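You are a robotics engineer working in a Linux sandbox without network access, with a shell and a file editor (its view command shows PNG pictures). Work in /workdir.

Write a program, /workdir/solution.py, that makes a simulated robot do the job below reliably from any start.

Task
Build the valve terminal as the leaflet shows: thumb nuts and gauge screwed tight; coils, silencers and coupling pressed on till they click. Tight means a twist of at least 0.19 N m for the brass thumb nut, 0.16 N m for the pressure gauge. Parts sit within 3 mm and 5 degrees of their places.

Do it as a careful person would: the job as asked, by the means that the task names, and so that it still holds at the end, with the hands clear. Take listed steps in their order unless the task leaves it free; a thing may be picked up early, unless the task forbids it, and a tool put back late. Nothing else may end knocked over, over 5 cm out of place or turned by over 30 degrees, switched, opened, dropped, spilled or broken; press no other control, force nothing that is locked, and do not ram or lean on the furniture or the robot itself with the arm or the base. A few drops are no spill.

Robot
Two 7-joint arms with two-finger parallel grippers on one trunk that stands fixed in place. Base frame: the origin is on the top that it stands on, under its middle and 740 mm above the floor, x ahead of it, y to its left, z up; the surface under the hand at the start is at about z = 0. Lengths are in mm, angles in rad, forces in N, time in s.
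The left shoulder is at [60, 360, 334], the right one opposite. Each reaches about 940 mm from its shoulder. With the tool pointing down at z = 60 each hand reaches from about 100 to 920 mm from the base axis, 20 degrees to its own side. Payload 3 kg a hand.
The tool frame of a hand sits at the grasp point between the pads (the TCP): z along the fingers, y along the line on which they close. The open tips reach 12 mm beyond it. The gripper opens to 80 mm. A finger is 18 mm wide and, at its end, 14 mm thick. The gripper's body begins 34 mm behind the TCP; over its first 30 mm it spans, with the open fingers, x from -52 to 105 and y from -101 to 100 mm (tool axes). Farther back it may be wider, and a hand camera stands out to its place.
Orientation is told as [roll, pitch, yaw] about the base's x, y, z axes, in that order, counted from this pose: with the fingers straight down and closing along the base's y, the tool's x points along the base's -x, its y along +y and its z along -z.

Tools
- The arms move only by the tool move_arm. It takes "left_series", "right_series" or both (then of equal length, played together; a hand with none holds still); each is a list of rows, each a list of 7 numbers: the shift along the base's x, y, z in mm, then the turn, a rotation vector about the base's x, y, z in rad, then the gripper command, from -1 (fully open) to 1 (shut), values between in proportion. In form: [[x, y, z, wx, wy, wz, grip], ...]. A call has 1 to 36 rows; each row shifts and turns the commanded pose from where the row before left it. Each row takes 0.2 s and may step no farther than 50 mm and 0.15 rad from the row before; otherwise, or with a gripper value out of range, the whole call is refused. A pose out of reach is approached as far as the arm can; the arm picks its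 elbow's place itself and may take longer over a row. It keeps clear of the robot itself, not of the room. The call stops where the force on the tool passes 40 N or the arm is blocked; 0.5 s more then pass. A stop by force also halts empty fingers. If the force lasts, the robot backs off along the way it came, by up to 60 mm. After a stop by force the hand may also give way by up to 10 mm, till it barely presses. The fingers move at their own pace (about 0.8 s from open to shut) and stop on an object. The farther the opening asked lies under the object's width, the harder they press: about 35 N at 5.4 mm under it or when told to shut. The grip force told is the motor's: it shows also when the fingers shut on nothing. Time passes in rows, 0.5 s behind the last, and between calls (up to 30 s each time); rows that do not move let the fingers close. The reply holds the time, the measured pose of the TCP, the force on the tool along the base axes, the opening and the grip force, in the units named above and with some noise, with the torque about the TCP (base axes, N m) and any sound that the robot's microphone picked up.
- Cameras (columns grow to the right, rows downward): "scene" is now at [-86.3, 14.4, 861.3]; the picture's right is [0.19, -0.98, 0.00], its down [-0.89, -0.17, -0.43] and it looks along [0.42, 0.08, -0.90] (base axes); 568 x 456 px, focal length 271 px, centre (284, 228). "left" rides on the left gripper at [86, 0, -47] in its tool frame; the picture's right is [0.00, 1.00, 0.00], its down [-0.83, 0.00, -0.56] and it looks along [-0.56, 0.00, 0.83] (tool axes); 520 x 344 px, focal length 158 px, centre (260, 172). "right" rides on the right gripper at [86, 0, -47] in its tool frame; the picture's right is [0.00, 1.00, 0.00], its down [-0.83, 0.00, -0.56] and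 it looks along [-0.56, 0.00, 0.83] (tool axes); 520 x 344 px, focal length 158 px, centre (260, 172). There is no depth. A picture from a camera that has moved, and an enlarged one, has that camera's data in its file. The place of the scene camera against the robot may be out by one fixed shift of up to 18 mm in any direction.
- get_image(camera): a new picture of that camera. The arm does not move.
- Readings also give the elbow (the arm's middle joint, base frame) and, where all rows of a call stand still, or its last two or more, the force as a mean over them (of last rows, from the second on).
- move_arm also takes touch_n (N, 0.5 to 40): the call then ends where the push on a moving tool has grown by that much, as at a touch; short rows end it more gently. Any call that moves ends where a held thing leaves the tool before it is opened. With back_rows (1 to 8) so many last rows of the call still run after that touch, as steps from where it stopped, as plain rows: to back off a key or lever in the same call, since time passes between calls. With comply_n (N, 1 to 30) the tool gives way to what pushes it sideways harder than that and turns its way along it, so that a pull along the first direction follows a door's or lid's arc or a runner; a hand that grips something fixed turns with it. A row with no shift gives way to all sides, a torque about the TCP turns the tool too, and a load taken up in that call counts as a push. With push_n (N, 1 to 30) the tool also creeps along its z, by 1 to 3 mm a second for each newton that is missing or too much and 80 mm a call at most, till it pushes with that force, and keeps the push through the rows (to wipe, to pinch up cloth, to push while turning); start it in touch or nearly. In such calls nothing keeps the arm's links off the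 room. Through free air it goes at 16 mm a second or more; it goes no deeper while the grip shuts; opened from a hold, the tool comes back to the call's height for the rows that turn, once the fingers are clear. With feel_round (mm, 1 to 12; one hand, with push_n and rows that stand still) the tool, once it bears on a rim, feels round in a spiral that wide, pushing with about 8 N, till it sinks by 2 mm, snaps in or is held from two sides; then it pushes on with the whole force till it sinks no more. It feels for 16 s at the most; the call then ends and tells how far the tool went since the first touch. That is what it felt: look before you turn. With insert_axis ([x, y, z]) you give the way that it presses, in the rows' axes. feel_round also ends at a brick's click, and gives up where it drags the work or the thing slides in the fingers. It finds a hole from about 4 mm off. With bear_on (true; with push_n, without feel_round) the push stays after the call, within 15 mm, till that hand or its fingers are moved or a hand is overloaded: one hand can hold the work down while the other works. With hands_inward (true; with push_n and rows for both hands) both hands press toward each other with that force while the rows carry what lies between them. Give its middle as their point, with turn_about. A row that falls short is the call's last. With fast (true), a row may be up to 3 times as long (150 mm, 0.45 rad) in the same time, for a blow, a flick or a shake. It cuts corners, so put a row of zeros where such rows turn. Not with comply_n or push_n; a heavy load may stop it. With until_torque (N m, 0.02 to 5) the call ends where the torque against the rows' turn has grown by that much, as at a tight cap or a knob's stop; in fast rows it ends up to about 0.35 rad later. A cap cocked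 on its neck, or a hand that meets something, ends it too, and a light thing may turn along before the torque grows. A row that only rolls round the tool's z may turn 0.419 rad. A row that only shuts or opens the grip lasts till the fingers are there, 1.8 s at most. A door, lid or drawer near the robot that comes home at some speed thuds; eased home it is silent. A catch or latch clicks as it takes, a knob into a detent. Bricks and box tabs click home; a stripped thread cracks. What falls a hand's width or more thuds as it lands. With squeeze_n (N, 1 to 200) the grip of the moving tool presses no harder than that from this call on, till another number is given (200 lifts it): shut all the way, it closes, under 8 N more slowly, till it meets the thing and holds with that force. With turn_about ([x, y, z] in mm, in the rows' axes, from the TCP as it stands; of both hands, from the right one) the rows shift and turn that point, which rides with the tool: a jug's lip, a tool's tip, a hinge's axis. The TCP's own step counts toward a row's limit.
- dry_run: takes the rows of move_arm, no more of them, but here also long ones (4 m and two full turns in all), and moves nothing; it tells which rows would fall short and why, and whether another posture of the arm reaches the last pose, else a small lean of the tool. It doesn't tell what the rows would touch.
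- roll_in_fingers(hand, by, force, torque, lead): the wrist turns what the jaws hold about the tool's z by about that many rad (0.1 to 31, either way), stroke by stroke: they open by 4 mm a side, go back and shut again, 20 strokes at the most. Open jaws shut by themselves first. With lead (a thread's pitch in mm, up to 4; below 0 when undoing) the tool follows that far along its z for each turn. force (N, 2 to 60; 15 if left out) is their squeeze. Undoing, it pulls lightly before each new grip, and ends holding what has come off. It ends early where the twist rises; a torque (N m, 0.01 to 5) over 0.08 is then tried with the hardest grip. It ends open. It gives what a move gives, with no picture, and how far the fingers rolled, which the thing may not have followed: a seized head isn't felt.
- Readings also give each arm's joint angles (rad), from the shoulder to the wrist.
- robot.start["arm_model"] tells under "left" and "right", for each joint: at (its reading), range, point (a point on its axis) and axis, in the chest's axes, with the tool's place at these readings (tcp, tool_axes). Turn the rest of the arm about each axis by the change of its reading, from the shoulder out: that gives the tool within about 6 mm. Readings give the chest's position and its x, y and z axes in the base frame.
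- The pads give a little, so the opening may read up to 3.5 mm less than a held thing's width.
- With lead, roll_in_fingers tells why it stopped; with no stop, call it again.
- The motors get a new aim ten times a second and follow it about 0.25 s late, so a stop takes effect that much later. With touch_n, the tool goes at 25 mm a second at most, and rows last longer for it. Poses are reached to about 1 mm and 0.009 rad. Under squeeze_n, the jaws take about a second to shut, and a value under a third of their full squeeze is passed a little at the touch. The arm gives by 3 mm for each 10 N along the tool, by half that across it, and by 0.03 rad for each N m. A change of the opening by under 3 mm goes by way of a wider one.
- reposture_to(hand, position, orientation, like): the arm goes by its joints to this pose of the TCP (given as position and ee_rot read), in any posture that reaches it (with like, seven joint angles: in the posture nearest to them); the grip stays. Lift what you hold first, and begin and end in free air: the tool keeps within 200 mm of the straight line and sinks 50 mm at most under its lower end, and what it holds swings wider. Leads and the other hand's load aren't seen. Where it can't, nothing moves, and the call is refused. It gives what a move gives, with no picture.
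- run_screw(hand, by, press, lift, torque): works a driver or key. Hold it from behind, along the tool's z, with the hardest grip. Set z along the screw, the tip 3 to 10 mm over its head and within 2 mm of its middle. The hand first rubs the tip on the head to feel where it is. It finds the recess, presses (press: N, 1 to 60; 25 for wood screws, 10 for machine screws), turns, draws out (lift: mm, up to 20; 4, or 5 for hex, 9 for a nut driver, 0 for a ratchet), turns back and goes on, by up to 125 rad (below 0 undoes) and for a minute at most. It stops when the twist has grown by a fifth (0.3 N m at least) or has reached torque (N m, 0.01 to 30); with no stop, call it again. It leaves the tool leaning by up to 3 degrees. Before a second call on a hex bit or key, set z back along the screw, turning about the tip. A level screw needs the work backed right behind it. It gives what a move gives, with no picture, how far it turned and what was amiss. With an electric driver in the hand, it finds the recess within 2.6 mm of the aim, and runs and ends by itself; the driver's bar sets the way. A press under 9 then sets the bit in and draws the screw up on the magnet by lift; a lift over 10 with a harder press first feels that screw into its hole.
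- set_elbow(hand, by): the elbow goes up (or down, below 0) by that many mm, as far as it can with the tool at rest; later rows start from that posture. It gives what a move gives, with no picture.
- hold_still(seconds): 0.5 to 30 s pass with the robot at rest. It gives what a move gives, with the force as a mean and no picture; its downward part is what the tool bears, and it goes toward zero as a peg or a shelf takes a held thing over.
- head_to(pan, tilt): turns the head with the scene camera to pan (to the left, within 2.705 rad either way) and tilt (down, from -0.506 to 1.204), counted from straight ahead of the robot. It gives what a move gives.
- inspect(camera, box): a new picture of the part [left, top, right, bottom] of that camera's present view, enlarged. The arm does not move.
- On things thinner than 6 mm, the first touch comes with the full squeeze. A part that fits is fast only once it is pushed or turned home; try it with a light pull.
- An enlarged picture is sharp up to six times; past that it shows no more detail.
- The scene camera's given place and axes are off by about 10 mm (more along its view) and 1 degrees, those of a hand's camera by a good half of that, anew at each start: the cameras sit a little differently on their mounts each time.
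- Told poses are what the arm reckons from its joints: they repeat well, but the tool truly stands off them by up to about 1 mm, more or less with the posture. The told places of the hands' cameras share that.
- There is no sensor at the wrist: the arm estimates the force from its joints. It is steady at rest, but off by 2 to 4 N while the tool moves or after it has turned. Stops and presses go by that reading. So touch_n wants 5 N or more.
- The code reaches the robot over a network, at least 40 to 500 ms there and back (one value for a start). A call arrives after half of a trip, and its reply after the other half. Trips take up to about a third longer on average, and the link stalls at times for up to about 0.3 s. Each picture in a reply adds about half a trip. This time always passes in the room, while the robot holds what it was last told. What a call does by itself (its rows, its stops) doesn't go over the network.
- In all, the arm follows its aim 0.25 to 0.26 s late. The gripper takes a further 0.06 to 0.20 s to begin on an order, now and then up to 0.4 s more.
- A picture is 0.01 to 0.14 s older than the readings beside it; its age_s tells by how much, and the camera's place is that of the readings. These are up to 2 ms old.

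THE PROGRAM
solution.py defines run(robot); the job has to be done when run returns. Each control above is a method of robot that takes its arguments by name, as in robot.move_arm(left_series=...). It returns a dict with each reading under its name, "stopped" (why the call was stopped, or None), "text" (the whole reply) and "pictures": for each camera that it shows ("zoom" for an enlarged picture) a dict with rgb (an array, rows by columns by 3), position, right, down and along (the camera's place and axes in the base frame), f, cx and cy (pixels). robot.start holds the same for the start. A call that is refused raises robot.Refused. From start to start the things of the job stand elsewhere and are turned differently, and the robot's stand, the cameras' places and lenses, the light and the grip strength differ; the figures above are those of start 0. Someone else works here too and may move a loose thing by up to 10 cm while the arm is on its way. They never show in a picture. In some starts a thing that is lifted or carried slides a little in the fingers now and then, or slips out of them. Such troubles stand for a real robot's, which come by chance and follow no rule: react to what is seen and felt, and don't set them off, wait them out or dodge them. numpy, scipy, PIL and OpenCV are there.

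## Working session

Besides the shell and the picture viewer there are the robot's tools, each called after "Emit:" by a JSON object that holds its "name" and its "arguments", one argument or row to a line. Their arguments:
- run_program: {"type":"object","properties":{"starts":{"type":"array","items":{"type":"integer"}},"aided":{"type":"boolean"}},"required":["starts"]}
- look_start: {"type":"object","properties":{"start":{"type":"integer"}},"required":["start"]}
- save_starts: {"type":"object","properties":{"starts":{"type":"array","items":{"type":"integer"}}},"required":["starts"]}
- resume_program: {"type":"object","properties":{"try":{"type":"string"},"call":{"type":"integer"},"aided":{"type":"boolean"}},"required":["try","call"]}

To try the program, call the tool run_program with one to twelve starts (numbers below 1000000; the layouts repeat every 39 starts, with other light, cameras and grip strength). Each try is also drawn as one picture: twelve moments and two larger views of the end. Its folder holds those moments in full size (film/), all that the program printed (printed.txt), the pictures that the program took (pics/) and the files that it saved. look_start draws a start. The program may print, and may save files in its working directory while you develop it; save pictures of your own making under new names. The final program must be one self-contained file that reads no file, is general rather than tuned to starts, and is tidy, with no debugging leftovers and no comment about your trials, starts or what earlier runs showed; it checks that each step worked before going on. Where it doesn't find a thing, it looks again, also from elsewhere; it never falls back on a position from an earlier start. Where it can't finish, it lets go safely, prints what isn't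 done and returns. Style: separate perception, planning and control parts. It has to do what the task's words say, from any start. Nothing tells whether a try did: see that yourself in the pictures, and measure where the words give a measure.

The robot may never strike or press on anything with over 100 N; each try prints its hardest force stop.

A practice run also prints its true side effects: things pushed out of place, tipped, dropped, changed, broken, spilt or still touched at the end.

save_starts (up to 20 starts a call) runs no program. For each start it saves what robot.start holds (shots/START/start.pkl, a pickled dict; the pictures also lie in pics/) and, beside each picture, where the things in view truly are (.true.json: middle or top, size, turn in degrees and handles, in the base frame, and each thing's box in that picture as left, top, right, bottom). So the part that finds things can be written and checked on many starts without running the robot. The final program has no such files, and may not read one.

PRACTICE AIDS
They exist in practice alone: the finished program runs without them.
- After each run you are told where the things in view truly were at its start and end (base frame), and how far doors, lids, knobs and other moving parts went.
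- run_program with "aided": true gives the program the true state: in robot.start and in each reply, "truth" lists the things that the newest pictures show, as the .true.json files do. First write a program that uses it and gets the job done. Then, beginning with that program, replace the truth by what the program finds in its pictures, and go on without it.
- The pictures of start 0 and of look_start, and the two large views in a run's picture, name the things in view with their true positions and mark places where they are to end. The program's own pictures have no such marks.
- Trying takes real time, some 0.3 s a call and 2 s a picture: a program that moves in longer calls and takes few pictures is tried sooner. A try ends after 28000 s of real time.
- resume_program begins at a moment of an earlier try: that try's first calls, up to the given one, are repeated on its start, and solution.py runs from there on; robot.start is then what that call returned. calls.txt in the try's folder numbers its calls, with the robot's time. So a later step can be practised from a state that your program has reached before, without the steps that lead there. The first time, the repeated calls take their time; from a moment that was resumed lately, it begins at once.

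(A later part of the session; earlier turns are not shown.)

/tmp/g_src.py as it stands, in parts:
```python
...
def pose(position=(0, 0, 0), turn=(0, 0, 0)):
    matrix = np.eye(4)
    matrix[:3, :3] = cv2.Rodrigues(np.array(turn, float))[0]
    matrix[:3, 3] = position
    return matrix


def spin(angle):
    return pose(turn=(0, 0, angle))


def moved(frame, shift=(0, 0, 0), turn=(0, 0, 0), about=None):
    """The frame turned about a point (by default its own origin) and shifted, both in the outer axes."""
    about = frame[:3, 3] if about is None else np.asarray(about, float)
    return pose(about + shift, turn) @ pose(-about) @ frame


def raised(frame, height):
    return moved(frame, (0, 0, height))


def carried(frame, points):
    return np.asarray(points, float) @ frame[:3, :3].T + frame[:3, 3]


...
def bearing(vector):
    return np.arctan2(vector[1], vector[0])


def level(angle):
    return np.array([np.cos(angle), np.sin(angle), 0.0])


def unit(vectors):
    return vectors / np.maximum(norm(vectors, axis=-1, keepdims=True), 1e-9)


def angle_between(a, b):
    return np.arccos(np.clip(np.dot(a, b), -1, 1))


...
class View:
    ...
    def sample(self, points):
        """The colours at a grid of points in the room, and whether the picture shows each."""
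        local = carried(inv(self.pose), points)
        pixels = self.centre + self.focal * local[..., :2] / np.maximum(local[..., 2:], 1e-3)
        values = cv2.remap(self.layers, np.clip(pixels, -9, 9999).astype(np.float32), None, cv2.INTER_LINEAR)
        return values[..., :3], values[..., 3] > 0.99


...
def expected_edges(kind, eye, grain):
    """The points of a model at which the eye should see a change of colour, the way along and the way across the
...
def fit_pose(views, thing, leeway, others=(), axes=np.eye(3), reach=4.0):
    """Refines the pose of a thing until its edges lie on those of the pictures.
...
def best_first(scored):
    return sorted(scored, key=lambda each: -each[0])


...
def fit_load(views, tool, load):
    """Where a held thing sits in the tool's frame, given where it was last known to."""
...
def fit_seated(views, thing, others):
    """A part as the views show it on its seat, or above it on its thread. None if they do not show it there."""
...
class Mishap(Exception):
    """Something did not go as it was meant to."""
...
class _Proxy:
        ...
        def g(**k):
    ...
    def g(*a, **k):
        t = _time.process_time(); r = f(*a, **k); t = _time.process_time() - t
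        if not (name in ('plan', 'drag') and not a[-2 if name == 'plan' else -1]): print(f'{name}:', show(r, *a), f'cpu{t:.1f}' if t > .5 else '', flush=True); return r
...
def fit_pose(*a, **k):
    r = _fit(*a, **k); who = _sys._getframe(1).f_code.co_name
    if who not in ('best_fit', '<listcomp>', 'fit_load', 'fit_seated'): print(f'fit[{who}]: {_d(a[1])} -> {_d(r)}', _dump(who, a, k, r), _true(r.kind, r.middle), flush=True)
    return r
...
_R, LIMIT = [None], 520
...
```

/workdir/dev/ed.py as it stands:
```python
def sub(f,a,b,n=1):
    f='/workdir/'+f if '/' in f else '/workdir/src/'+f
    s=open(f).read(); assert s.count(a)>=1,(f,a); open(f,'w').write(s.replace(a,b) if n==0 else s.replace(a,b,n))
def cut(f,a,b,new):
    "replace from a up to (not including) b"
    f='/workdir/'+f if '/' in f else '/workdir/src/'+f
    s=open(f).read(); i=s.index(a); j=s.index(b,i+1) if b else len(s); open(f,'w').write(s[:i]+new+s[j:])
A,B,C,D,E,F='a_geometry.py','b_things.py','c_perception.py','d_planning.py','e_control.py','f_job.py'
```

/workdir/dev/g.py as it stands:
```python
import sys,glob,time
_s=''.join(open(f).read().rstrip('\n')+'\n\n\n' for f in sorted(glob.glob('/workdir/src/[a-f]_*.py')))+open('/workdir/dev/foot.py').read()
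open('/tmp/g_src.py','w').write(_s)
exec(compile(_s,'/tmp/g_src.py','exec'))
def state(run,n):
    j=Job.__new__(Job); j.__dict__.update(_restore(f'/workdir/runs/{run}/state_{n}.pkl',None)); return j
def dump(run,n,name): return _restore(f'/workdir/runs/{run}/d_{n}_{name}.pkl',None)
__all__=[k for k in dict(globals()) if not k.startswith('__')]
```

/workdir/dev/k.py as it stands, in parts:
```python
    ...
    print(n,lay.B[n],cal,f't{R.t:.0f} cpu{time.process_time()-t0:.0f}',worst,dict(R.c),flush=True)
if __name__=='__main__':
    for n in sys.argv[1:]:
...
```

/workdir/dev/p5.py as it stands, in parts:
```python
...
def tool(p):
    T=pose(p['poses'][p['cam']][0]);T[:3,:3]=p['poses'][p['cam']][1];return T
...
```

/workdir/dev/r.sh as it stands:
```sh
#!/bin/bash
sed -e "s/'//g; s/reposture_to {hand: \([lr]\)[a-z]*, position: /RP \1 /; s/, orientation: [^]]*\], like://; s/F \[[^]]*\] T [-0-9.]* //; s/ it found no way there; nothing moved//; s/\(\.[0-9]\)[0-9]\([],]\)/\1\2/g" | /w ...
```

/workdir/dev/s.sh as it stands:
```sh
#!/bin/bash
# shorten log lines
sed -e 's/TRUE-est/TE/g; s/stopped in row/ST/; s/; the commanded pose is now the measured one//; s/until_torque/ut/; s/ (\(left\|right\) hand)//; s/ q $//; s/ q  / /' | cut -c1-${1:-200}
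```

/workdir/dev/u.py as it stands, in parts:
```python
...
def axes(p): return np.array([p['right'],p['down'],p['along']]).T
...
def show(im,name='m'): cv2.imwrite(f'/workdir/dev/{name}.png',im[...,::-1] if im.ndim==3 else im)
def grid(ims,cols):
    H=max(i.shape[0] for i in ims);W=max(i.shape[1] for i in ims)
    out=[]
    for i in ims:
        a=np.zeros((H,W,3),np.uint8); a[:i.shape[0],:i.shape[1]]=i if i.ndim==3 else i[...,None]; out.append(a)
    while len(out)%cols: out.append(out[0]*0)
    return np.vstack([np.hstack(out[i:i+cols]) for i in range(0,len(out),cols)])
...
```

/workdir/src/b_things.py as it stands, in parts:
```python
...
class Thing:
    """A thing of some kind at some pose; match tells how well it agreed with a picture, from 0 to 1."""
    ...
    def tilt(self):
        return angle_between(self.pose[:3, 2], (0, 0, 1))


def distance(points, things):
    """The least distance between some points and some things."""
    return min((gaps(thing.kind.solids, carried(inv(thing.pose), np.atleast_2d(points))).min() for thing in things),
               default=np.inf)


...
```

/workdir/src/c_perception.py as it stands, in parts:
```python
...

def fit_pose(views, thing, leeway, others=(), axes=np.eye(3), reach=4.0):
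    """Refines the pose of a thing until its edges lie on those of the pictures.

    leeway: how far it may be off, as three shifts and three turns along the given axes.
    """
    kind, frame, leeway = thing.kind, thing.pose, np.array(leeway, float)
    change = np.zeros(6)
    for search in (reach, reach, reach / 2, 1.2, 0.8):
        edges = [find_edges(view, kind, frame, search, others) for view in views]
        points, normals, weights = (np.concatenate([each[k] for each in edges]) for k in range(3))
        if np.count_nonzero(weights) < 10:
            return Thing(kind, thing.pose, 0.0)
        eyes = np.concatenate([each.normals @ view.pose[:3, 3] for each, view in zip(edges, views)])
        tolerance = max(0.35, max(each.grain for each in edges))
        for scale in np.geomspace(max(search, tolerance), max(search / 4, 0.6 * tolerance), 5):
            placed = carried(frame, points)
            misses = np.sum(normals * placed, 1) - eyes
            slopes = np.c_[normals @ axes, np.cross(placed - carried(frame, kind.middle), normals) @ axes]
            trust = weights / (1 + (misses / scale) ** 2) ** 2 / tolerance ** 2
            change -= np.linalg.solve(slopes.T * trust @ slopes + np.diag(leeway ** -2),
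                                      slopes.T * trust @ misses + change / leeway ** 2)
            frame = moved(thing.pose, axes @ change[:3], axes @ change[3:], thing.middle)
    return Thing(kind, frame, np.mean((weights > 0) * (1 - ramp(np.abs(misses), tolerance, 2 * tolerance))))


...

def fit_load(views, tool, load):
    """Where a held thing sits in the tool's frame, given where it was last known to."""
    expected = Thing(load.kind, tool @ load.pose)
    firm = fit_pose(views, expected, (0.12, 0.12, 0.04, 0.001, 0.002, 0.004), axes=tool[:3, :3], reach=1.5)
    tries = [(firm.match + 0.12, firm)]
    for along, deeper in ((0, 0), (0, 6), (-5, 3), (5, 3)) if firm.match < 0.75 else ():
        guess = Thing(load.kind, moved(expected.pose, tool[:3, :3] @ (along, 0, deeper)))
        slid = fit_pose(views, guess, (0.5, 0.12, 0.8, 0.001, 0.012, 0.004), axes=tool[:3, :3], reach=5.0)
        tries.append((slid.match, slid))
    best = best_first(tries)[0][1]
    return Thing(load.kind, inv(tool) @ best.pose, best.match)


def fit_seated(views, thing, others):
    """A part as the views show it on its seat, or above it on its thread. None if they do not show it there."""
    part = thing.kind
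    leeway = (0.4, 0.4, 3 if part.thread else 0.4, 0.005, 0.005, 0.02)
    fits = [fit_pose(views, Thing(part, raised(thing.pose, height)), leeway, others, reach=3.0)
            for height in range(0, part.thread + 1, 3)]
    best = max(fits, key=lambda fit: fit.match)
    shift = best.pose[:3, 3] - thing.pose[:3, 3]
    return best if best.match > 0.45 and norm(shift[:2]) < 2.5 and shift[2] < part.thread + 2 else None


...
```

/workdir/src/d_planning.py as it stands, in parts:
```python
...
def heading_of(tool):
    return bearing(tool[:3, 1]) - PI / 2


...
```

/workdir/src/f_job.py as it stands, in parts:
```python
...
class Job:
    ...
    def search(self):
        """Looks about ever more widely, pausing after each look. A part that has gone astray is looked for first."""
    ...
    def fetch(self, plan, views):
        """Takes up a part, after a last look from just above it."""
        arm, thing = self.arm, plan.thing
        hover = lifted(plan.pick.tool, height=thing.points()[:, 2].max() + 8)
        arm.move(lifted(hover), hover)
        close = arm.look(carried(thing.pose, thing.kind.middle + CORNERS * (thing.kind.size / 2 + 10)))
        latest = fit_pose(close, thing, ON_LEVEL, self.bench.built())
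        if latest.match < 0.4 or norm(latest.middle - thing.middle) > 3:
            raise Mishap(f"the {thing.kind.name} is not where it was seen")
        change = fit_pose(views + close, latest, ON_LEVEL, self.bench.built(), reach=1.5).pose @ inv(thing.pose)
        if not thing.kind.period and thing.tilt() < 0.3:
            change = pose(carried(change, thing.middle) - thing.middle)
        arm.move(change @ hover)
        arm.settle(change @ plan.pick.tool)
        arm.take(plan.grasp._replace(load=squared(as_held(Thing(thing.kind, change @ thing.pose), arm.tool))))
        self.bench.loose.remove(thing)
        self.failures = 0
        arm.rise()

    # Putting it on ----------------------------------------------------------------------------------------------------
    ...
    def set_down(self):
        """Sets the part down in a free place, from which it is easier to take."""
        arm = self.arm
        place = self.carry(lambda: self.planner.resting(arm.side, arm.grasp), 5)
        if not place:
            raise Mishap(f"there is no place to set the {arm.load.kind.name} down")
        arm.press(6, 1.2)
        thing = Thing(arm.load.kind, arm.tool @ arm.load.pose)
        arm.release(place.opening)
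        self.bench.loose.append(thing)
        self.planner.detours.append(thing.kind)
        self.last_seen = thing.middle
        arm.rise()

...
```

```bash
cd /workdir; grep -B1 '^fit_load' runs/022_*/out.txt | sed 's/runs.022_start//; s/.out.txt.//' | grep -v '^--' | paste - - | python3 -c "
import sys,re
for l in sys.stdin:
    m=re.search(r'^(\d+) +#(\d+).*fit_load: (\w+)\(([^ ]*) .*-> \w+\(([^ ]*) y\S+ t(\S+) m([0-9.]+)\) (TRUE-est \[([^]]*)\])?',l)
    a,b=eval(m[4]),eval(m[5]); te=[float(x) for x in (m[9] or '0').split()]
    if float(m[7])<.66 or max(abs(x-y) for x,y in zip(a,b))>1 or max(map(abs,te))>2: print(m[1],m[2],m[3],a,b,m[6],m[7],te)
"; sed -n 55,113p src/c_perception.py; ls dev/t2*.py dev/t3*.py | tr '\n' ' '; cat dev/u.py | head -40
```

```text
43 120 plate (0.0, 0.0, 8.9) (-0.1, -0.0, 8.9) 179.9 0.44 [-0.5, -1.4, 0.6]
43 213 plate (-0.0, 0.0, 9.5) (0.1, -0.0, 9.5) 179.8 0.34 [-0.2, -0.5, 0.1]
43 236 plate (-3.9, 0.0, 14.5) (-5.1, -0.1, 13.6) 164.0 0.92 [0.5, 0.2, 0.2]
43 392 nut (0.5, 0.0, 15.8) (-0.7, -0.0, 15.8) 179.8 0.99 [-0.6, -1.0, 0.1]
44 181 plate (-0.5, 0.0, 12.6) (-1.0, 0.2, 15.0) 179.5 0.93 [-1.0, -1.0, 2.0]
48 165 plate (0.2, 0.0, 9.8) (0.1, -0.0, 9.8) 179.8 0.44 [-0.6, -0.2, 0.9]
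48 195 plate (-0.2, 0.0, 13.5) (-0.3, 0.0, 13.5) 179.8 0.56 [0.1, 0.0, 0.3]
48 229 plate (0.2, 0.0, 13.5) (0.2, 0.0, 13.5) 179.7 0.54 [-0.3, 0.3, 0.9]
48 251 valve (1.0, 0.0, 29.2) (1.1, -0.0, 29.2) 179.8 0.56 [-0.0, -0.7, 0.0]
48 296 valve (-0.2, 0.0, 22.1) (1.3, -0.3, 22.9) 179.4 0.92 [-0.5, -0.4, 1.1]
48 363 block (0.2, 0.0, 22.2) (-1.0, 0.0, 23.8) 180.0 0.50 [-0.0, 1.1, 1.2]
48 568 nut (-10.4, 0.0, 12.5) (-10.4, -0.0, 12.5) 135.0 0.37 [-0.6, -0.1, -0.4]
48 692 coil (0.7, 0.0, 22.9) (0.4, 0.1, 22.5) 179.8 0.54 [-0.9, 0.9, 0.2]
48 834 silencer (0.1, 0.0, 40.2) (-0.9, -0.2, 42.3) 179.9 0.88 [132.6, -227.4, -56.3]
48 839 silencer (-0.9, -0.2, 42.3) (-0.9, -0.3, 42.3) 179.9 0.75 [133.4, -227.4, -58.5]
48 862 silencer (-23.9, 0.0, 26.7) (-28.8, 0.0, 30.3) 119.2 0.80 [-0.8, -1.0, 2.6]
48 867 silencer (-28.8, 0.0, 30.3) (-33.8, 0.0, 33.7) 118.8 0.94 [-1.0, -0.8, 9.1]
48 872 silencer (-33.8, 0.0, 33.7) (-33.9, 0.0, 33.7) 118.8 0.92 [-1.6, -0.1, 9.3]
49 120 coil (-0.2, 0.0, 17.6) (-5.1, -0.0, 21.9) 180.0 0.61 [-4.2, -3.9, 4.2]
49 125 coil (-5.1, -0.0, 21.9) (-5.0, 0.0, 21.9) 180.0 0.65 [-4.0, -3.9, 4.3]
49 179 plate (-0.6, 0.0, 8.9) (-1.3, -0.1, 13.3) 179.7 0.82 [1.1, -0.2, 0.8]
49 208 plate (-0.4, 0.0, 8.0) (-0.0, 0.1, 9.9) 178.9 0.86 [0.3, 0.0, 0.4]
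49 655 coil (-0.0, 0.0, 23.1) (-0.0, -0.0, 23.1) 179.3 0.43 [0.5, -0.4, 0.0]
53 91 plate (-0.4, 0.0, 9.5) (-0.2, 0.0, 9.5) 180.0 0.41 [-0.7, -0.1, -0.3]
53 152 plate (-0.6, 0.0, 8.4) (-0.8, -0.0, 8.4) 179.9 0.52 [-0.2, 0.0, 0.4]
53 161 plate (-0.8, -0.0, 8.4) (-0.9, 0.1, 8.4) 179.9 0.60 [-0.3, -0.0, 0.8]
54 174 plate (-0.1, 0.0, 9.7) (0.2, 0.0, 9.7) 179.9 0.64 [-0.1, 1.0, 0.6]
54 280 valve (0.3, 0.0, 21.4) (-3.5, -0.1, 24.2) 177.9 0.74 [0.0, 3.3, 3.3]
54 285 valve (-3.5, -0.1, 24.2) (-3.0, -0.2, 24.3) 178.0 0.72 [0.6, 4.2, 2.8]
def expected_edges(kind, eye, grain):
    """The points of a model at which the eye should see a change of colour, the way along and the way across the
    edge at each, and the colours on both sides."""
    lines = [outline(solid, eye) for solid in kind.solids]
    points, ways = (np.vstack(column) for column in zip(*lines))
    on_box = np.concatenate([np.full(len(line[0]), not solid.round) for solid, line in zip(kind.solids, lines)])
    across = unit(np.cross(points - eye, ways))
    offsets = np.array([-2 * grain, -0.08, 0, 0.08, 2 * grain])
    reach, met = cast(kind.solids, eye, (points + offsets[:, None, None] * across).reshape(-1, 3))
    reach, met = reach.reshape(5, -1), met.reshape(5, -1)
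    colours = kind.colours[met]
    keep = ((1 - reach[2]) * norm(points - eye, axis=1) < 0.4) & (colours[0] == colours[1]) & (colours[3] == colours[4])
    keep &= (colours[1] != colours[3]) | on_box
    return points[keep], ways[keep], across[keep], colours[1, keep], colours[3, keep]


def hidden(points, eye, things):
    """Which of the points lie behind one of the things."""
    behind = np.zeros(len(points), bool)
    for thing in things:
        back = inv(thing.pose)
        behind |= cast(thing.kind.solids, carried(back, eye), carried(back, points))[0] < 0.99
    return behind


def find_edges(view, kind, frame, reach, others=()):
    """Looks for the edges of a model within some reach of where its pose puts them. Other things may hide some."""
    eye = carried(inv(frame), view.pose[:3, 3])
    grain = max(carried(inv(view.pose) @ frame, kind.middle)[2], 40) / view.focal
    points, ways, across, before, behind = expected_edges(kind, eye, min(grain, 0.6))
    step = max(0.7 * grain, reach / 14)
    count = int(max(reach / step, 3)) + 5
    offsets = np.arange(-count, count + 1) * step
    lines = points[:, None] + offsets[:, None] * across[:, None]
    samples = [view.sample(carried(frame, lines + aside * ways[:, None])) for aside in (-0.4, 0, 0.4)]
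    colours, shown = np.mean([sample[0] for sample in samples], 0), samples[1][1]
    if kind is MANIFOLD:  # its metal glares, and so do the dots on it
        colours /= np.maximum(colours.max((1, 2), keepdims=True), 1)

    def likeness(wanted, other):
        shares = np.concatenate([colour_shares(colours), np.ones((1, *shown.shape))])
        rows = np.arange(len(points))
        unlike = np.where(((wanted == ANY) & (other != PALE))[:, None], 1 - 0.6 * shares[other, rows], 1)
        return shares[wanted, rows] * unlike * shown

    slope = norm(colours[:, 5:-1] + colours[:, 4:-2] - colours[:, 2:-4] - colours[:, 1:-5], axis=2) / 2
    left, middle, right = slope[:, :-2], slope[:, 1:-1], slope[:, 2:]
    contrast = middle / (colours[:, 4:-4].max(2) + 0.2)
    fitting = likeness(before, behind)[:, 1:-7] * likeness(behind, before)[:, 7:-1]
    merit = fitting * np.sqrt(np.minimum(contrast, 1)) * (1 - 0.5 * np.abs(offsets[4:-4]) / offsets[-5])
    merit *= (middle >= left) & (middle > right) & (contrast > 0.07) & (fitting > 0.15)
    best = (np.arange(len(points)), merit.argmax(1))
    peak = (left[best] - right[best]) / np.minimum(2 * (left[best] - 2 * middle[best] + right[best]), -1e-6)
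    found = points + (offsets[4:-4][best[1]] + np.clip(peak, -0.5, 0.5) * step)[:, None] * across
    faint = (before == behind) | (np.isin(before, (PALE, ANY)) & np.isin(behind, (PALE, ANY)))
    weights = (merit[best] > 0) * np.where(faint, 0.4, 1.0)
    keep = shown[:, count - 3:count + 4].all(1) & ~hidden(carried(frame, points), view.pose[:3, 3], others)
    return Edges(points[keep], unit(np.cross(found - eye, ways))[keep] @ frame[:3, :3].T, weights[keep], grain)

dev/t2.py dev/t20.py dev/t21.py dev/t22.py dev/t3.py dev/t30.py dev/t31.py dev/t32.py dev/t33.py dev/t34.py dev/t35.py dev/t36.py dev/t37.py dev/t38.py dev/t39.py import pickle,cv2,numpy as np,glob
from scipy.spatial.transform import Rotation as Rot
from scipy.optimize import least_squares
np.set_printoptions(precision=3,suppress=True,linewidth=170)
def load(n):
    return pickle.load(open(sorted(glob.glob(f'/workdir/runs/{n}*'))[0]+'/log.pkl','rb'))
def axes(p): return np.array([p['right'],p['down'],p['along']]).T
def proj(p,P):
    v=(np.asarray(P,float)-p['position'])@axes(p)
    return np.stack([p['cx']+p['f']*v[...,0]/v[...,2]-0.5,p['cy']+p['f']*v[...,1]/v[...,2]-0.5],-1)
def ray(p,uv):
    uv=np.asarray(uv,float)
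    return np.stack([(uv[...,0]+0.5-p['cx'])/p['f'],(uv[...,1]+0.5-p['cy'])/p['f'],np.ones(uv.shape[:-1])],-1)@axes(p).T
def onz(p,uv,z):
    d=ray(p,uv); return p['position']+d*((z-p['position'][2])/d[...,2:3])
def ortho(p,c,half,z,res):
    xs=c[0]+half[0]-np.arange(0,2*half[0],res); ys=c[1]+half[1]-np.arange(0,2*half[1],res)
    X,Y=np.meshgrid(xs,ys,indexing='ij'); uv=proj(p,np.stack([X,Y,X*0+z],-1)).astype(np.float32)
    return cv2.remap(p['rgb'],uv[...,0],uv[...,1],cv2.INTER_CUBIC)
def show(im,name='m'): cv2.imwrite(f'/workdir/dev/{name}.png',im[...,::-1] if im.ndim==3 else im)
def grid(ims,cols):
    H=max(i.shape[0] for i in ims);W=max(i.shape[1] for i in ims)
    out=[]
    for i in ims:
        a=np.zeros((H,W,3),np.uint8); a[:i.shape[0],:i.shape[1]]=i if i.ndim==3 else i[...,None]; out.append(a)
    while len(out)%cols: out.append(out[0]*0)
    return np.vstack([np.hstack(out[i:i+cols]) for i in range(0,len(out),cols)])
def cam(p,e,dz=0):
    A=axes(p); q=dict(p); A2=A@Rot.from_rotvec(e[3:6]).as_matrix()
    q['position']=p['position']+A@e[:3]+[0,0,dz]; q['right'],q['down'],q['along']=A2.T; return q
def planeview(p,o,ex,ey,w,h,res):
    "o = centre, ex = picture right, ey = picture down"
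    X,Y=np.meshgrid(np.arange(-w/2,w/2,res),np.arange(-h/2,h/2,res))
    P=np.array(o,float)+X[...,None]*np.array(ex,float)+Y[...,None]*np.array(ey,float)
    uv=proj(p,P).astype(np.float32); return cv2.remap(p['rgb'],uv[...,0],uv[...,1],cv2.INTER_CUBIC)
def ticks(im,res,step=10,x0=0,y0=0,sy=1):
    im=im.copy();H,W=im.shape[:2];ov=im.copy()
    for k in range(-100,100):
        x=int(round(W/2+(k*step-x0)/res)); y=int(round(H/2+sy*(k*step-y0)/res))
        if 0<=x<W: cv2.line(ov,(x,0),(x,H),(255,0,0),1); cv2.putText(im,str(k*step),(x+1,10),0,0.35,(255,255,0));cv2.putText(ov,str(k*step),(x+1,10),0,0.35,(255,255,0))
```

```bash
cd /workdir/dev; export OMP_NUM_THREADS=1 OPENBLAS_NUM_THREADS=1; cat > t47.py <<'E'
from g import *
from u import show,grid
def overlay(v,things,W=500):
    p=v._args[0]; im=np.ascontiguousarray(p['rgb']).copy(); s=W/im.shape[1]; im=cv2.resize(im,None,fx=s,fy=s)
    for t,c in things:
        eye=carried(inv(t.pose),v.pose[:3,3]); pts=expected_edges(t.kind,eye,0.2)[0]
        w=carried(t.pose,pts); sh=v.sample(w[None])[1][0]; l=carried(inv(v.pose),w[sh])
        for u in (np.array([p['cx'],p['cy']])+p['f']*l[:,:2]/l[:,2:])*s: cv2.circle(im,(int(u[0]),int(u[1])),1,c,-1)
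    return im
if __name__=='__main__':
    ims=[]
    for a in sys.argv[2:]:
        r,n=a.split('/'); v,tool,l=dump(f'{sys.argv[1]}_start{r}',int(n),'load'); _R[0]=None
        import g; g._true=lambda *a:''
        f=fit_load(v,tool,l)
        im=overlay(v[0],[(Thing(l.kind,tool@l.pose),(255,0,255)),(Thing(l.kind,tool@f.pose),(0,255,255))]); cv2.putText(im,a,(5,15),0,.5,(255,0,0)); ims.append(im)
    show(grid(ims,3))
E
python t47.py 022 49/120 49/655 48/692 48/363 54/280 48/862 48/867 43/213 48/251
```

```text
fit_load: coil(-0.2,0.0,17.6 y-180.0 t179.9 m1.00) -> coil(-5.1,-0.0,21.9 y180.0 t180.0 m0.61)  
fit_load: coil(-0.0,0.0,23.1 y-180.0 t179.3 m1.00) -> coil(-0.0,-0.0,23.1 y180.0 t179.3 m0.43)  
fit_load: coil(0.7,0.0,22.9 y180.0 t179.8 m1.00) -> coil(0.4,0.1,22.5 y-180.0 t179.8 m0.54)  
fit_load: block(0.2,0.0,22.2 y90.0 t179.8 m1.00) -> block(-1.0,0.0,23.8 y90.0 t180.0 m0.50)  
fit_load: valve(0.3,0.0,21.4 y90.0 t180.0 m1.00) -> valve(-3.5,-0.1,24.2 y90.0 t177.9 m0.74)  
fit_load: silencer(-23.9,0.0,26.7 y180.0 t119.8 m1.00) -> silencer(-28.8,0.0,30.3 y-180.0 t119.2 m0.80)  
fit_load: silencer(-28.8,0.0,30.3 y-180.0 t119.2 m0.80) -> silencer(-33.8,0.0,33.7 y-180.0 t118.8 m0.94)  
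fit_load: plate(-0.0,0.0,9.5 y-90.0 t179.8 m1.00) -> plate(0.1,-0.0,9.5 y-90.1 t179.8 m0.34)  
fit_load: valve(1.0,0.0,29.2 y90.0 t179.8 m1.00) -> valve(1.1,-0.0,29.2 y90.0 t179.8 m0.56)  
```

View /workdir/dev/m.png

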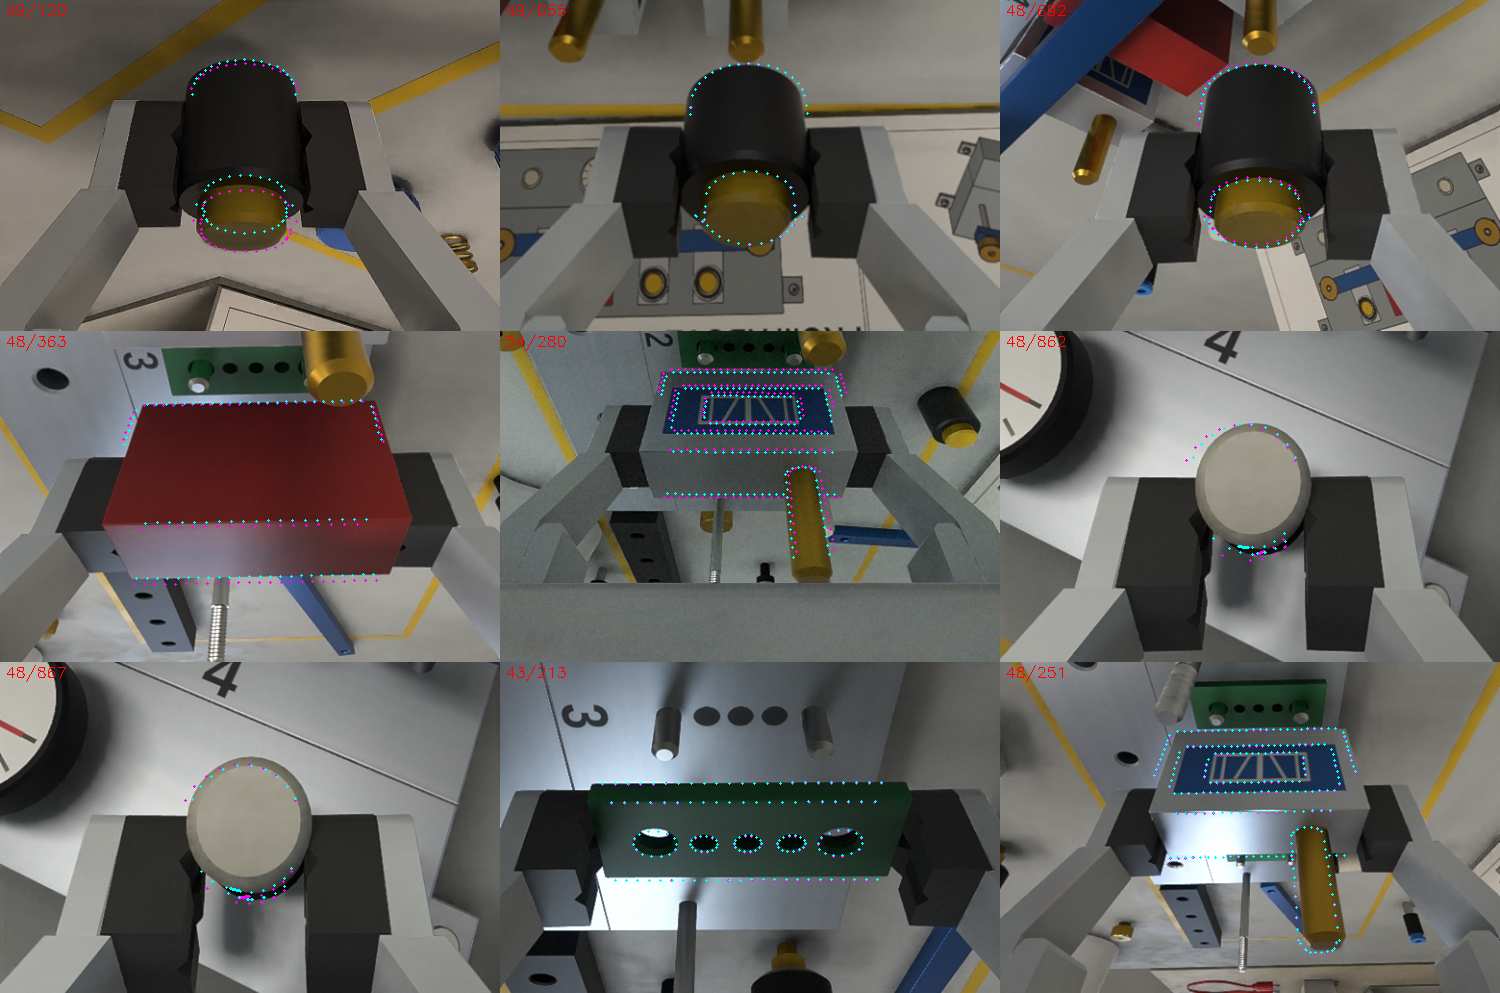

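```bash
cd /workdir/dev; export OMP_NUM_THREADS=1 OPENBLAS_NUM_THREADS=1; cat > t48.py <<'E'
from g import *
import re,g
g._true=lambda *a:''
def cases(pat):
    for f in sorted(glob.glob(f'/workdir/runs/{pat}/out.txt')):
        run=f.split('/')[-2]
        for l in open(f):
            if l.startswith('  #'): n=int(l.split()[0][1:])
            m=re.search(r'^fit_load.*-> \w+\(([^ ]*) y(\S+) t(\S+) m([0-9.]+)\) TRUE-est \[([^]]*)\] y\S+ t(\S+)',l)
            if not m: continue
            try: v,tool,load=dump(run,n,'load')
            except Exception: continue
            te=np.array(m[5].split(),float)
            if norm(te)>25: continue
            est=carried(tool,load.middle+np.array(eval(m[1]))-load.pose[:3,3])
            yield run,n,v,tool,load,est+te,float(m[6])
if __name__=='__main__':
    N=0
    for run,n,v,tool,load,true,tilt in cases('0[12]*'):
        d=true-carried(tool,load.middle); h=level(heading_of(tool)); N+=1
        t0=np.degrees(Thing(load.kind,tool@load.pose).tilt())
        if abs(d@h)>1.5 or abs(d[2]-.4)>1.5 or abs(tilt-t0)>2.5: print(run,n,load.kind.name,f'{d@h:.1f} {d[2]:.1f} tilt {t0:.0f}->{tilt}')
    print(N)
E
python t48.py
```

```text
014_start3 443 clamp bar 1.7 0.6 tilt 0->0.0
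018_start14 73 seal plate -5.6 -0.3 tilt 0->1.0
018_start14 152 seal plate -5.0 0.5 tilt 0->0.0
018_start14 222 seal plate -3.8 -1.3 tilt 0->3.0
018_start6 147 seal plate -4.6 2.5 tilt 0->1.0
022_start43 120 seal plate 1.5 0.6 tilt 0->0.0
022_start43 236 seal plate 1.6 0.6 tilt 3->3.0
022_start44 186 seal plate -2.0 1.8 tilt 0->0.0
022_start44 204 seal plate -2.0 1.0 tilt 0->0.0
022_start48 296 solenoid valve -1.9 0.3 tilt 0->0.0
022_start48 862 silencer 0.4 -3.4 tilt 0->1.0
022_start48 867 silencer 0.7 3.1 tilt 0->0.0
022_start48 872 silencer 1.5 9.2 tilt 0->0.0
022_start49 125 valve coil -5.7 4.3 tilt 0->0.0
022_start49 179 seal plate 0.5 -3.6 tilt 0->0.0
022_start49 208 seal plate -0.4 -1.5 tilt 0->1.0
022_start49 514 thumb nut -0.5 -0.4 tilt 0->3.0
022_start54 141 seal plate 1.2 -1.7 tilt 0->0.0
022_start54 207 seal plate -1.9 0.6 tilt 0->1.0
022_start54 285 solenoid valve -4.7 2.7 tilt 0->2.0
112
```

```bash
cd /workdir/dev; export OMP_NUM_THREADS=1 OPENBLAS_NUM_THREADS=1; python t47.py 018 14/73 14/152 14/222 6/147;  grep -A1 -B7 '#73 ' ../runs/018_start14/out.txt | ./r.sh 200
```

```text
fit_load: plate(-0.3,0.0,9.7 y-90.0 t179.8 m1.00) -> plate(-0.3,0.0,10.5 y-90.0 t178.8 m0.50)  
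fit_load: plate(-0.1,0.0,9.7 y-90.0 t179.8 m1.00) -> plate(-0.1,0.0,9.7 y-90.0 t179.8 m0.63)  
fit_load: plate(-3.9,0.0,15.0 y-90.0 t162.6 m1.00) -> plate(-3.6,0.1,16.6 y-90.0 t163.2 m0.62)  
fit_load: plate(-6.3,0.1,15.6 y-89.8 t179.4 m0.91) -> plate(-3.0,-0.1,14.4 y-89.8 t179.9 m0.85)  
  #66 t110  {left: 4, touch_n: 8} [271.5, -146.3, 19.2] [0.005, -0.002, -1.539] o 73.9
  #67 t111  {left: 1, touch_n: 8} [271.6, -146.4, 19.5] [-0.003, -0.002, -1.548] o 73.9
  #68 t113  {left: 1} [271.6, -146.4, 19.4] [-0.003, -0.002, -1.548] o 55.4
  #69 t115  {left: 5} [271.5, -146.2, 115.2] [-0.003, -0.002, -1.548] o 55.4
  #70 dry ok
  #71 t117  {left: 5} [350.0, -340.4, 114.1] [0.003, -0.004, -1.548] o 55.4
  #72 t118  {left: 2} [350.6, -341.2, 67.0] [0.003, -0.005, -1.5] o 55.4
  #73 inspect left [206, 182, 387, 302]
fit_load: plate(-0.3,0.0,9.7 y-90.0 t179.8 m1.00) -> plate(-0.3,0.0,10.5 y-90.0 t178.8 m0.50) TE [0.3 5.6 0.5] y-89.0 t1 
```

View /workdir/dev/m.png

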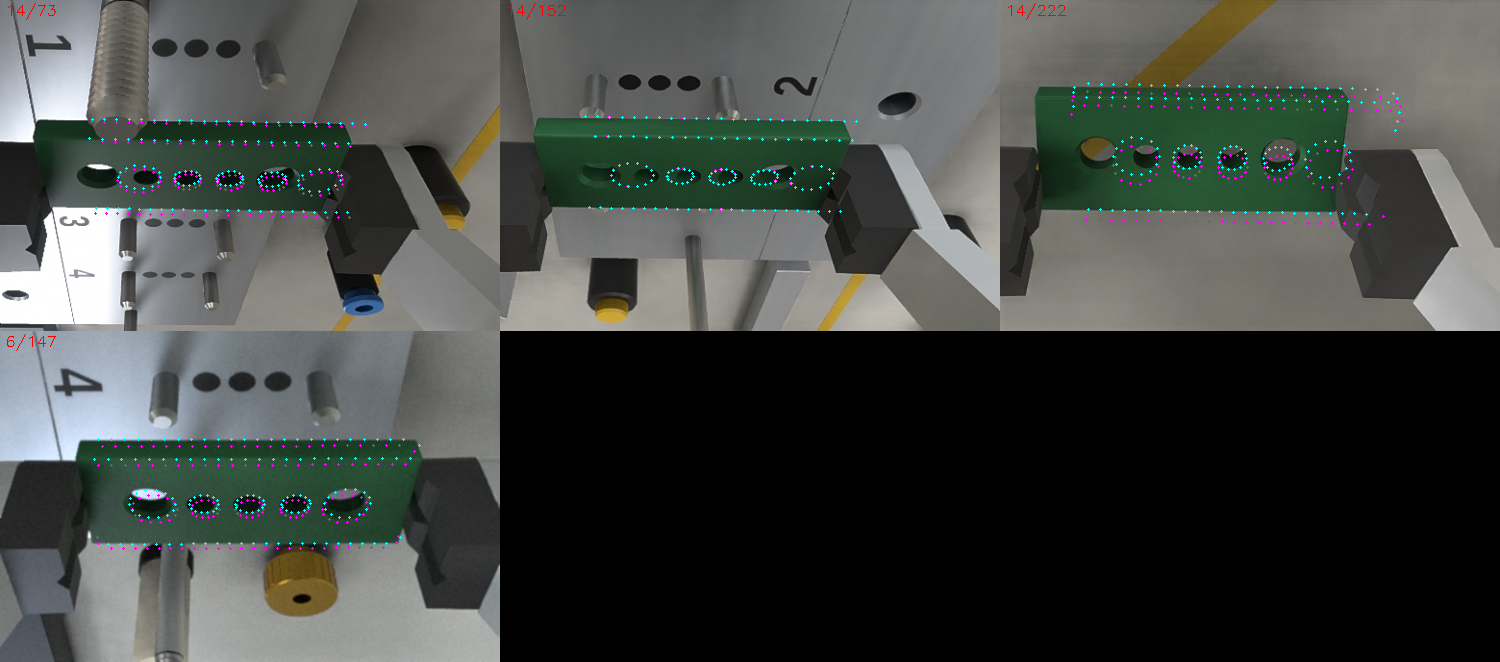

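```bash
cd /workdir/dev; export OMP_NUM_THREADS=1 OPENBLAS_NUM_THREADS=1; python - <<'E'
from ed import *
sub(C,'axes=np.eye(3), reach=4.0):','axes=np.eye(3), reach=4.0, pivot=None):')
sub(C,'''    leeway: how far it may be off, as three shifts and three turns along the given axes.
    """
    kind, frame, leeway = thing.kind, thing.pose, np.array(leeway, float)
    change = np.zeros(6)
''','''    leeway: how far it may be off, as three shifts and three turns along the given axes.
    pivot:  the point in its own frame about which it may be turned, if that is not its middle.
    """
    kind, frame, leeway = thing.kind, thing.pose, np.array(leeway, float)
    change, pivot = np.zeros(6), kind.middle if pivot is None else pivot
''')
sub(C,'np.cross(placed - carried(frame, kind.middle), normals)','np.cross(placed - carried(frame, pivot), normals)')
sub(C,'axes @ change[3:], thing.middle)','axes @ change[3:], carried(thing.pose, pivot))')
cut(C,'def fit_load(','def fit_seated(','''def fit_load(views, tool, load):
    """Where a held thing sits in the tool's frame. Since it was last seen, it may have slid down or swivelled."""
    expected, kind = tool @ load.pose, load.kind
    freedom = dict(axes=spin(bearing(tool[:3, 1]))[:3, :3],
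                   pivot=np.clip(carried(inv(load.pose), (0, 0, 4)), kind.corners.min(0), kind.corners.max(0)))
    firm = fit_pose(views, Thing(kind, expected), (0.12, 0.12, 0.04, 0.002, 0.001, 0.004), reach=1.5, **freedom)
    tries = [(firm.match + 0.12, firm)]
    for drop in (1, 5, 9) if firm.match < 0.75 else ():
        slid = fit_pose(views, Thing(kind, raised(expected, -drop)), (0.12, 0.025, 0.5, 0.012, 0.001, 0.004), **freedom)
        tries.append((slid.match - drop / 100, slid))
    best = best_first(tries)[0][1]
    return Thing(kind, inv(tool) @ best.pose, best.match)


''')
E
cat > t49.py <<'E'
from t48 import *
import io,contextlib
E=[]
for run,n,v,tool,load,true,tilt in cases('0[12]*'):
    if run=='018_start14' or load.match<1: continue
    with contextlib.redirect_stdout(io.StringIO()): f=fit_load(v,tool,load)
    d=true-carried(tool,f.middle); h=level(heading_of(tool)); E.append([d@h,d[2],(true-carried(tool,load.middle))@h])
    t0=np.degrees(Thing(load.kind,tool@f.pose).tilt())
    if abs(d@h)>1.4 or abs(d[2]-.4)>1.4 or abs(tilt-t0)>2 or f.match<.5: print(run,n,load.kind.name,f'{d@h:.1f} {d[2]:.1f} tilt {t0:.0f} true {tilt} m{f.match:.2f}')
    if norm(d)<2:
      for dz in (3,6):
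        l2=Thing(load.kind,inv(tool)@raised(tool@f.pose,dz))
        with contextlib.redirect_stdout(io.StringIO()): f2=fit_load(v,tool,l2)
        e=carried(tool,f2.pose[:3,3])-carried(tool,f.pose[:3,3])
        if abs(e@h)>.8 or abs(e[2])>1.5: print('   slide',dz,run,n,load.kind.name,f'{e@h:.1f} {e[2]:.1f} m{f2.match:.2f}')
print(len(E),np.mean(E,0),np.std(E,0))
E
python t49.py
```

```text
014_start3 443 clamp bar 1.7 0.6 tilt 0 true 0.0 m0.97
017_start3 634 valve coil 0.7 -0.0 tilt 0 true 0.0 m0.43
   slide 3 018_start3 316 clamp bar 0.0 3.0 m0.85
018_start6 142 seal plate 1.3 -1.3 tilt 2 true 1.0 m0.90
018_start6 175 solenoid valve 0.3 -1.1 tilt 0 true 0.0 m0.80
018_start6 197 solenoid valve -1.5 1.0 tilt 1 true 0.0 m0.77
022_start43 120 seal plate 1.4 0.6 tilt 0 true 0.0 m0.44
022_start43 213 seal plate 0.5 0.1 tilt 0 true 0.0 m0.34
022_start43 236 seal plate 1.7 -1.5 tilt 4 true 3.0 m0.74
022_start44 204 seal plate -2.0 2.5 tilt 1 true 0.0 m0.90
022_start48 165 seal plate 0.2 0.9 tilt 0 true 0.0 m0.44
022_start48 296 solenoid valve -2.0 2.1 tilt 1 true 0.0 m0.81
   slide 3 022_start48 344 blanking block 0.1 3.0 m0.78
   slide 6 022_start48 344 blanking block 0.1 6.0 m0.75
022_start48 363 blanking block 0.2 -0.4 tilt 0 true 0.0 m0.34
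022_start48 568 thumb nut -0.5 -0.4 tilt 0 true 0.0 m0.35
   slide 3 022_start48 568 thumb nut 0.0 -2.0 m0.40
   slide 6 022_start48 568 thumb nut -0.0 6.0 m0.20
022_start48 692 valve coil -1.0 0.6 tilt 0 true 0.0 m0.36
022_start48 862 silencer 0.5 -3.4 tilt 0 true 1.0 m0.63
022_start49 120 valve coil -0.8 -0.0 tilt 0 true 0.0 m0.47
022_start49 514 thumb nut -0.6 0.5 tilt 0 true 3.0 m0.84
022_start49 655 valve coil 0.5 -0.0 tilt 1 true 1.0 m0.49
022_start53 91 seal plate 0.1 -0.3 tilt 0 true 0.0 m0.41
022_start54 141 seal plate 1.2 -1.7 tilt 0 true 0.0 m0.81
022_start54 207 seal plate -2.0 0.6 tilt 0 true 1.0 m0.96
94 [0.026 0.141 0.04 ] [0.779 0.747 0.781]
```

```bash
cd /workdir/dev; export OMP_NUM_THREADS=1 OPENBLAS_NUM_THREADS=1; python - <<'E'
from ed import *
sub(B,'''        return angle_between(self.pose[:3, 2], (0, 0, 1))
''','''        return angle_between(self.pose[:3, 2], (0, 0, 1))

    def settled(self):
        """The thing as it comes to rest on the table."""
        excess = min((self.tilt() - Thing(self.kind, rest).tilt() for rest in self.kind.rests), key=abs)
        frame = moved(self.pose, turn=excess * unit(np.cross(self.pose[:3, 2], (0, 0, 1))), about=self.middle)
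        return Thing(self.kind, raised(frame, -carried(frame, self.kind.points)[:, 2].min()))
''')
sub(F,'thing = Thing(arm.load.kind, arm.tool @ arm.load.pose)\n','thing = Thing(arm.load.kind, arm.tool @ arm.load.pose).settled()\n')
sub(F,'''> 3:
            raise Mishap(f"the {thing.kind.name} is not where''','''> 3:
            self.bench.loose.remove(thing)
            self.astray = True
            raise Mishap(f"the {thing.kind.name} is not where''')
E
cd ..; grep -n 'trying again\|^==' runs/022_start{44,48}/out.txt | sed 's/runs.022_start//; s/.out.txt//' | cut -c1-100; sed -n '200,250p' runs/022_start44/out.txt | grep -v 'reposture\|dry\|inspect' | dev/r.sh 170
```

```text
44:95:== put_on 0 seal plate call 78 t96
44:123:trying again: the left arm finds no way to [304.  65. 114.]
44:142:== put_on 1 seal plate call 106 t164
44:190:== put_on 2 seal plate call 140 t222
48:90:== put_on 0 seal plate call 73 t98
48:120:trying again: the left arm finds no way to [356. 116. 114.]
48:140:== put_on 1 seal plate call 106 t171
48:184:== put_on 2 seal plate call 141 t229
48:229:== put_on 3 seal plate call 172 t286
48:257:trying again: the left arm finds no way to [356. -16. 116.]
48:286:trying again: the seal plate is not seen on its seat
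48:321:== put_on 4 solenoid valve call 235 t388
48:351:trying again: the solenoid valve stays 8.1 mm short of its seat
48:369:== put_on 5 solenoid valve call 273 t462
48:409:== put_on 6 blanking block call 305 t523
48:440:trying again: the left arm finds no way to [206. 301. 119.]
48:494:trying again: the blanking block stays 6.9 mm short of its seat
48:512:== put_on 7 solenoid valve call 382 t694
48:548:== put_on 8 clamp bar call 410 t736
48:583:== put_on 9 thumb nut call 437 t781
48:609:== screw 10 thumb nut call 455 t802
48:641:== put_on 10 thumb nut call 484 t884
48:659:trying again: the right arm finds no way to [ 173. -272.  117.]
48:674:trying again: the right arm finds no way to [ 173. -272.  117.]
48:690:trying again: the right arm finds no way to [ 172. -272.  117.]
48:707:trying again: the left arm fell short of [ 170. -271.   37.]
48:728:trying again: the left arm finds no way to [ 170. -271.  117.]
48:764:== screw 11 thumb nut call 573 t1044
48:809:== screw 11 thumb nut call 615 t1176
48:831:== screw 11 thumb nut call 634 t1224
48:848:== put_on 11 valve coil call 648 t1253
48:884:== put_on 12 valve coil call 676 t1303
48:916:== put_on 13 valve coil call 700 t1347
48:932:trying again: the left arm fell short of [239. 495.  46.]
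48:935:trying again: the left arm finds no way to [239. 495. 125.]
48:971:== put_on 14 pressure gauge call 740 t1424
48:998:== screw 15 pressure gauge call 759 t1448
48:1029:== put_on 15 hose coupling call 787 t1528
48:1059:== put_on 16 silencer call 809 t1560
48:1105:== put_on 17 silencer call 846 t1614
48:1149:== withdraw 18  call 880 t1670
  #153 t253  {left: 2} [229.8, 321.8, 117.8] [-0.032, -0.138, 3.124] o 33.5
take_stock: plate(228.7,365.5,10.0 y179.8 t0.0 m0.81) plate(228.1,321.2,10.0 y179.3 t0.0 m0.92) cpu2.5
plan: seal plate of 1: right cost 32.0 plate(228.1,321.2,10.0 y179.3 t0.0 m0.92) [228.1,321.2,23.2 h179 l0] w24 o34 c11.1 cpu1.1
plan: seal plate of 2: right cost 32.0 plate(228.1,321.2,10.0 y179.3 t0.0 m0.92) [228.1,321.2,23.2 h179 l0] w24 o34 c11.1 cpu1.2
  #170 t296  {right: 1} [228.5, 320.7, 114.9] [-0.002, 0.005, 3.131] o 33.6
take_stock: plate(229.3,365.8,9.9 y179.9 t0.1 m0.77) plate(228.9,321.7,9.9 y179.4 t0.0 m0.91) cpu2.7
plan: seal plate of 1: right cost 30.7 plate(228.9,321.7,9.9 y179.4 t0.0 m0.91) [228.9,321.7,23.1 h179 l0] w24 o34 c11.2 cpu0.9
  #172 t301  {right: 4} [229.1, 321.8, 34.9] [0.0, 0.003, 3.131] o 33.6
fit[fetch]: plate(228.9,321.7,9.9 y179.4 t0.0 m0.91) -> plate(229.3,321.3,9.9 y179.4 t0.1 m0.98)  TE [0.7 0.7 0.1] y-90.0 t0
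fit[fetch]: plate(229.3,321.3,9.9 y179.4 t0.1 m0.98) -> plate(229.1,321.5,9.8 y179.4 t0.1 m0.95)  TE [0.9 0.5 0.2] y-90.0 t0
  #174 t303  {right: 1} [229.1, 321.5, 33.9] [0.0, 0.003, 3.131] o 33.6
  #175 t304  {right: 3, touch_n: 8} [229.6, 321.3, 22.4] [0.0, 0.003, 3.131] o 33.6
  #176 t305  {right: 1} [229.8, 321.3, 22.4] [0.0, 0.003, 3.131] o 23.2
  #177 t307  {right: 5} [229.4, 321.3, 113.9] [0.002, 0.004, 3.131] o 23.2
  #179 t312  {right: 17} [391.2, 92.9, 114.5] [0.002, 0.007, 0.789] o 23.2 q [0.8, 0.4, 0.1, 2.2, -0.1, 0.6, 0.2]
  #180 t313  {right: 3} [391.5, 93.2, 31.0] [0.002, 0.003, 0.791] o 23.2
fit_load: plate(-0.5,0.0,12.6 y180.0 t180.0 m1.00) -> plate(-1.0,0.2,15.0 y-179.9 t179.5 m0.93) TE [-1. -1.  2.] y135.0 t0 
  #182 t316  {right: 5} [391.6, 92.4, 117.5] [0.002, 0.005, 0.789] o 23.2
  #184 t317  {right: 1} [391.6, 92.6, 117.2] [0.002, 0.005, 0.791] o 23.2
  #185 t318  {right: 3} [391.8, 92.8, 33.3] [0.002, 0.008, 0.789] o 23.2
fit_load: plate(-1.0,0.2,15.0 y-179.9 t179.5 m0.93) -> plate(-0.9,0.3,15.0 y-179.9 t179.5 m0.91) TE [-1.1 -1.6  1.8] y135.0 t0 
```

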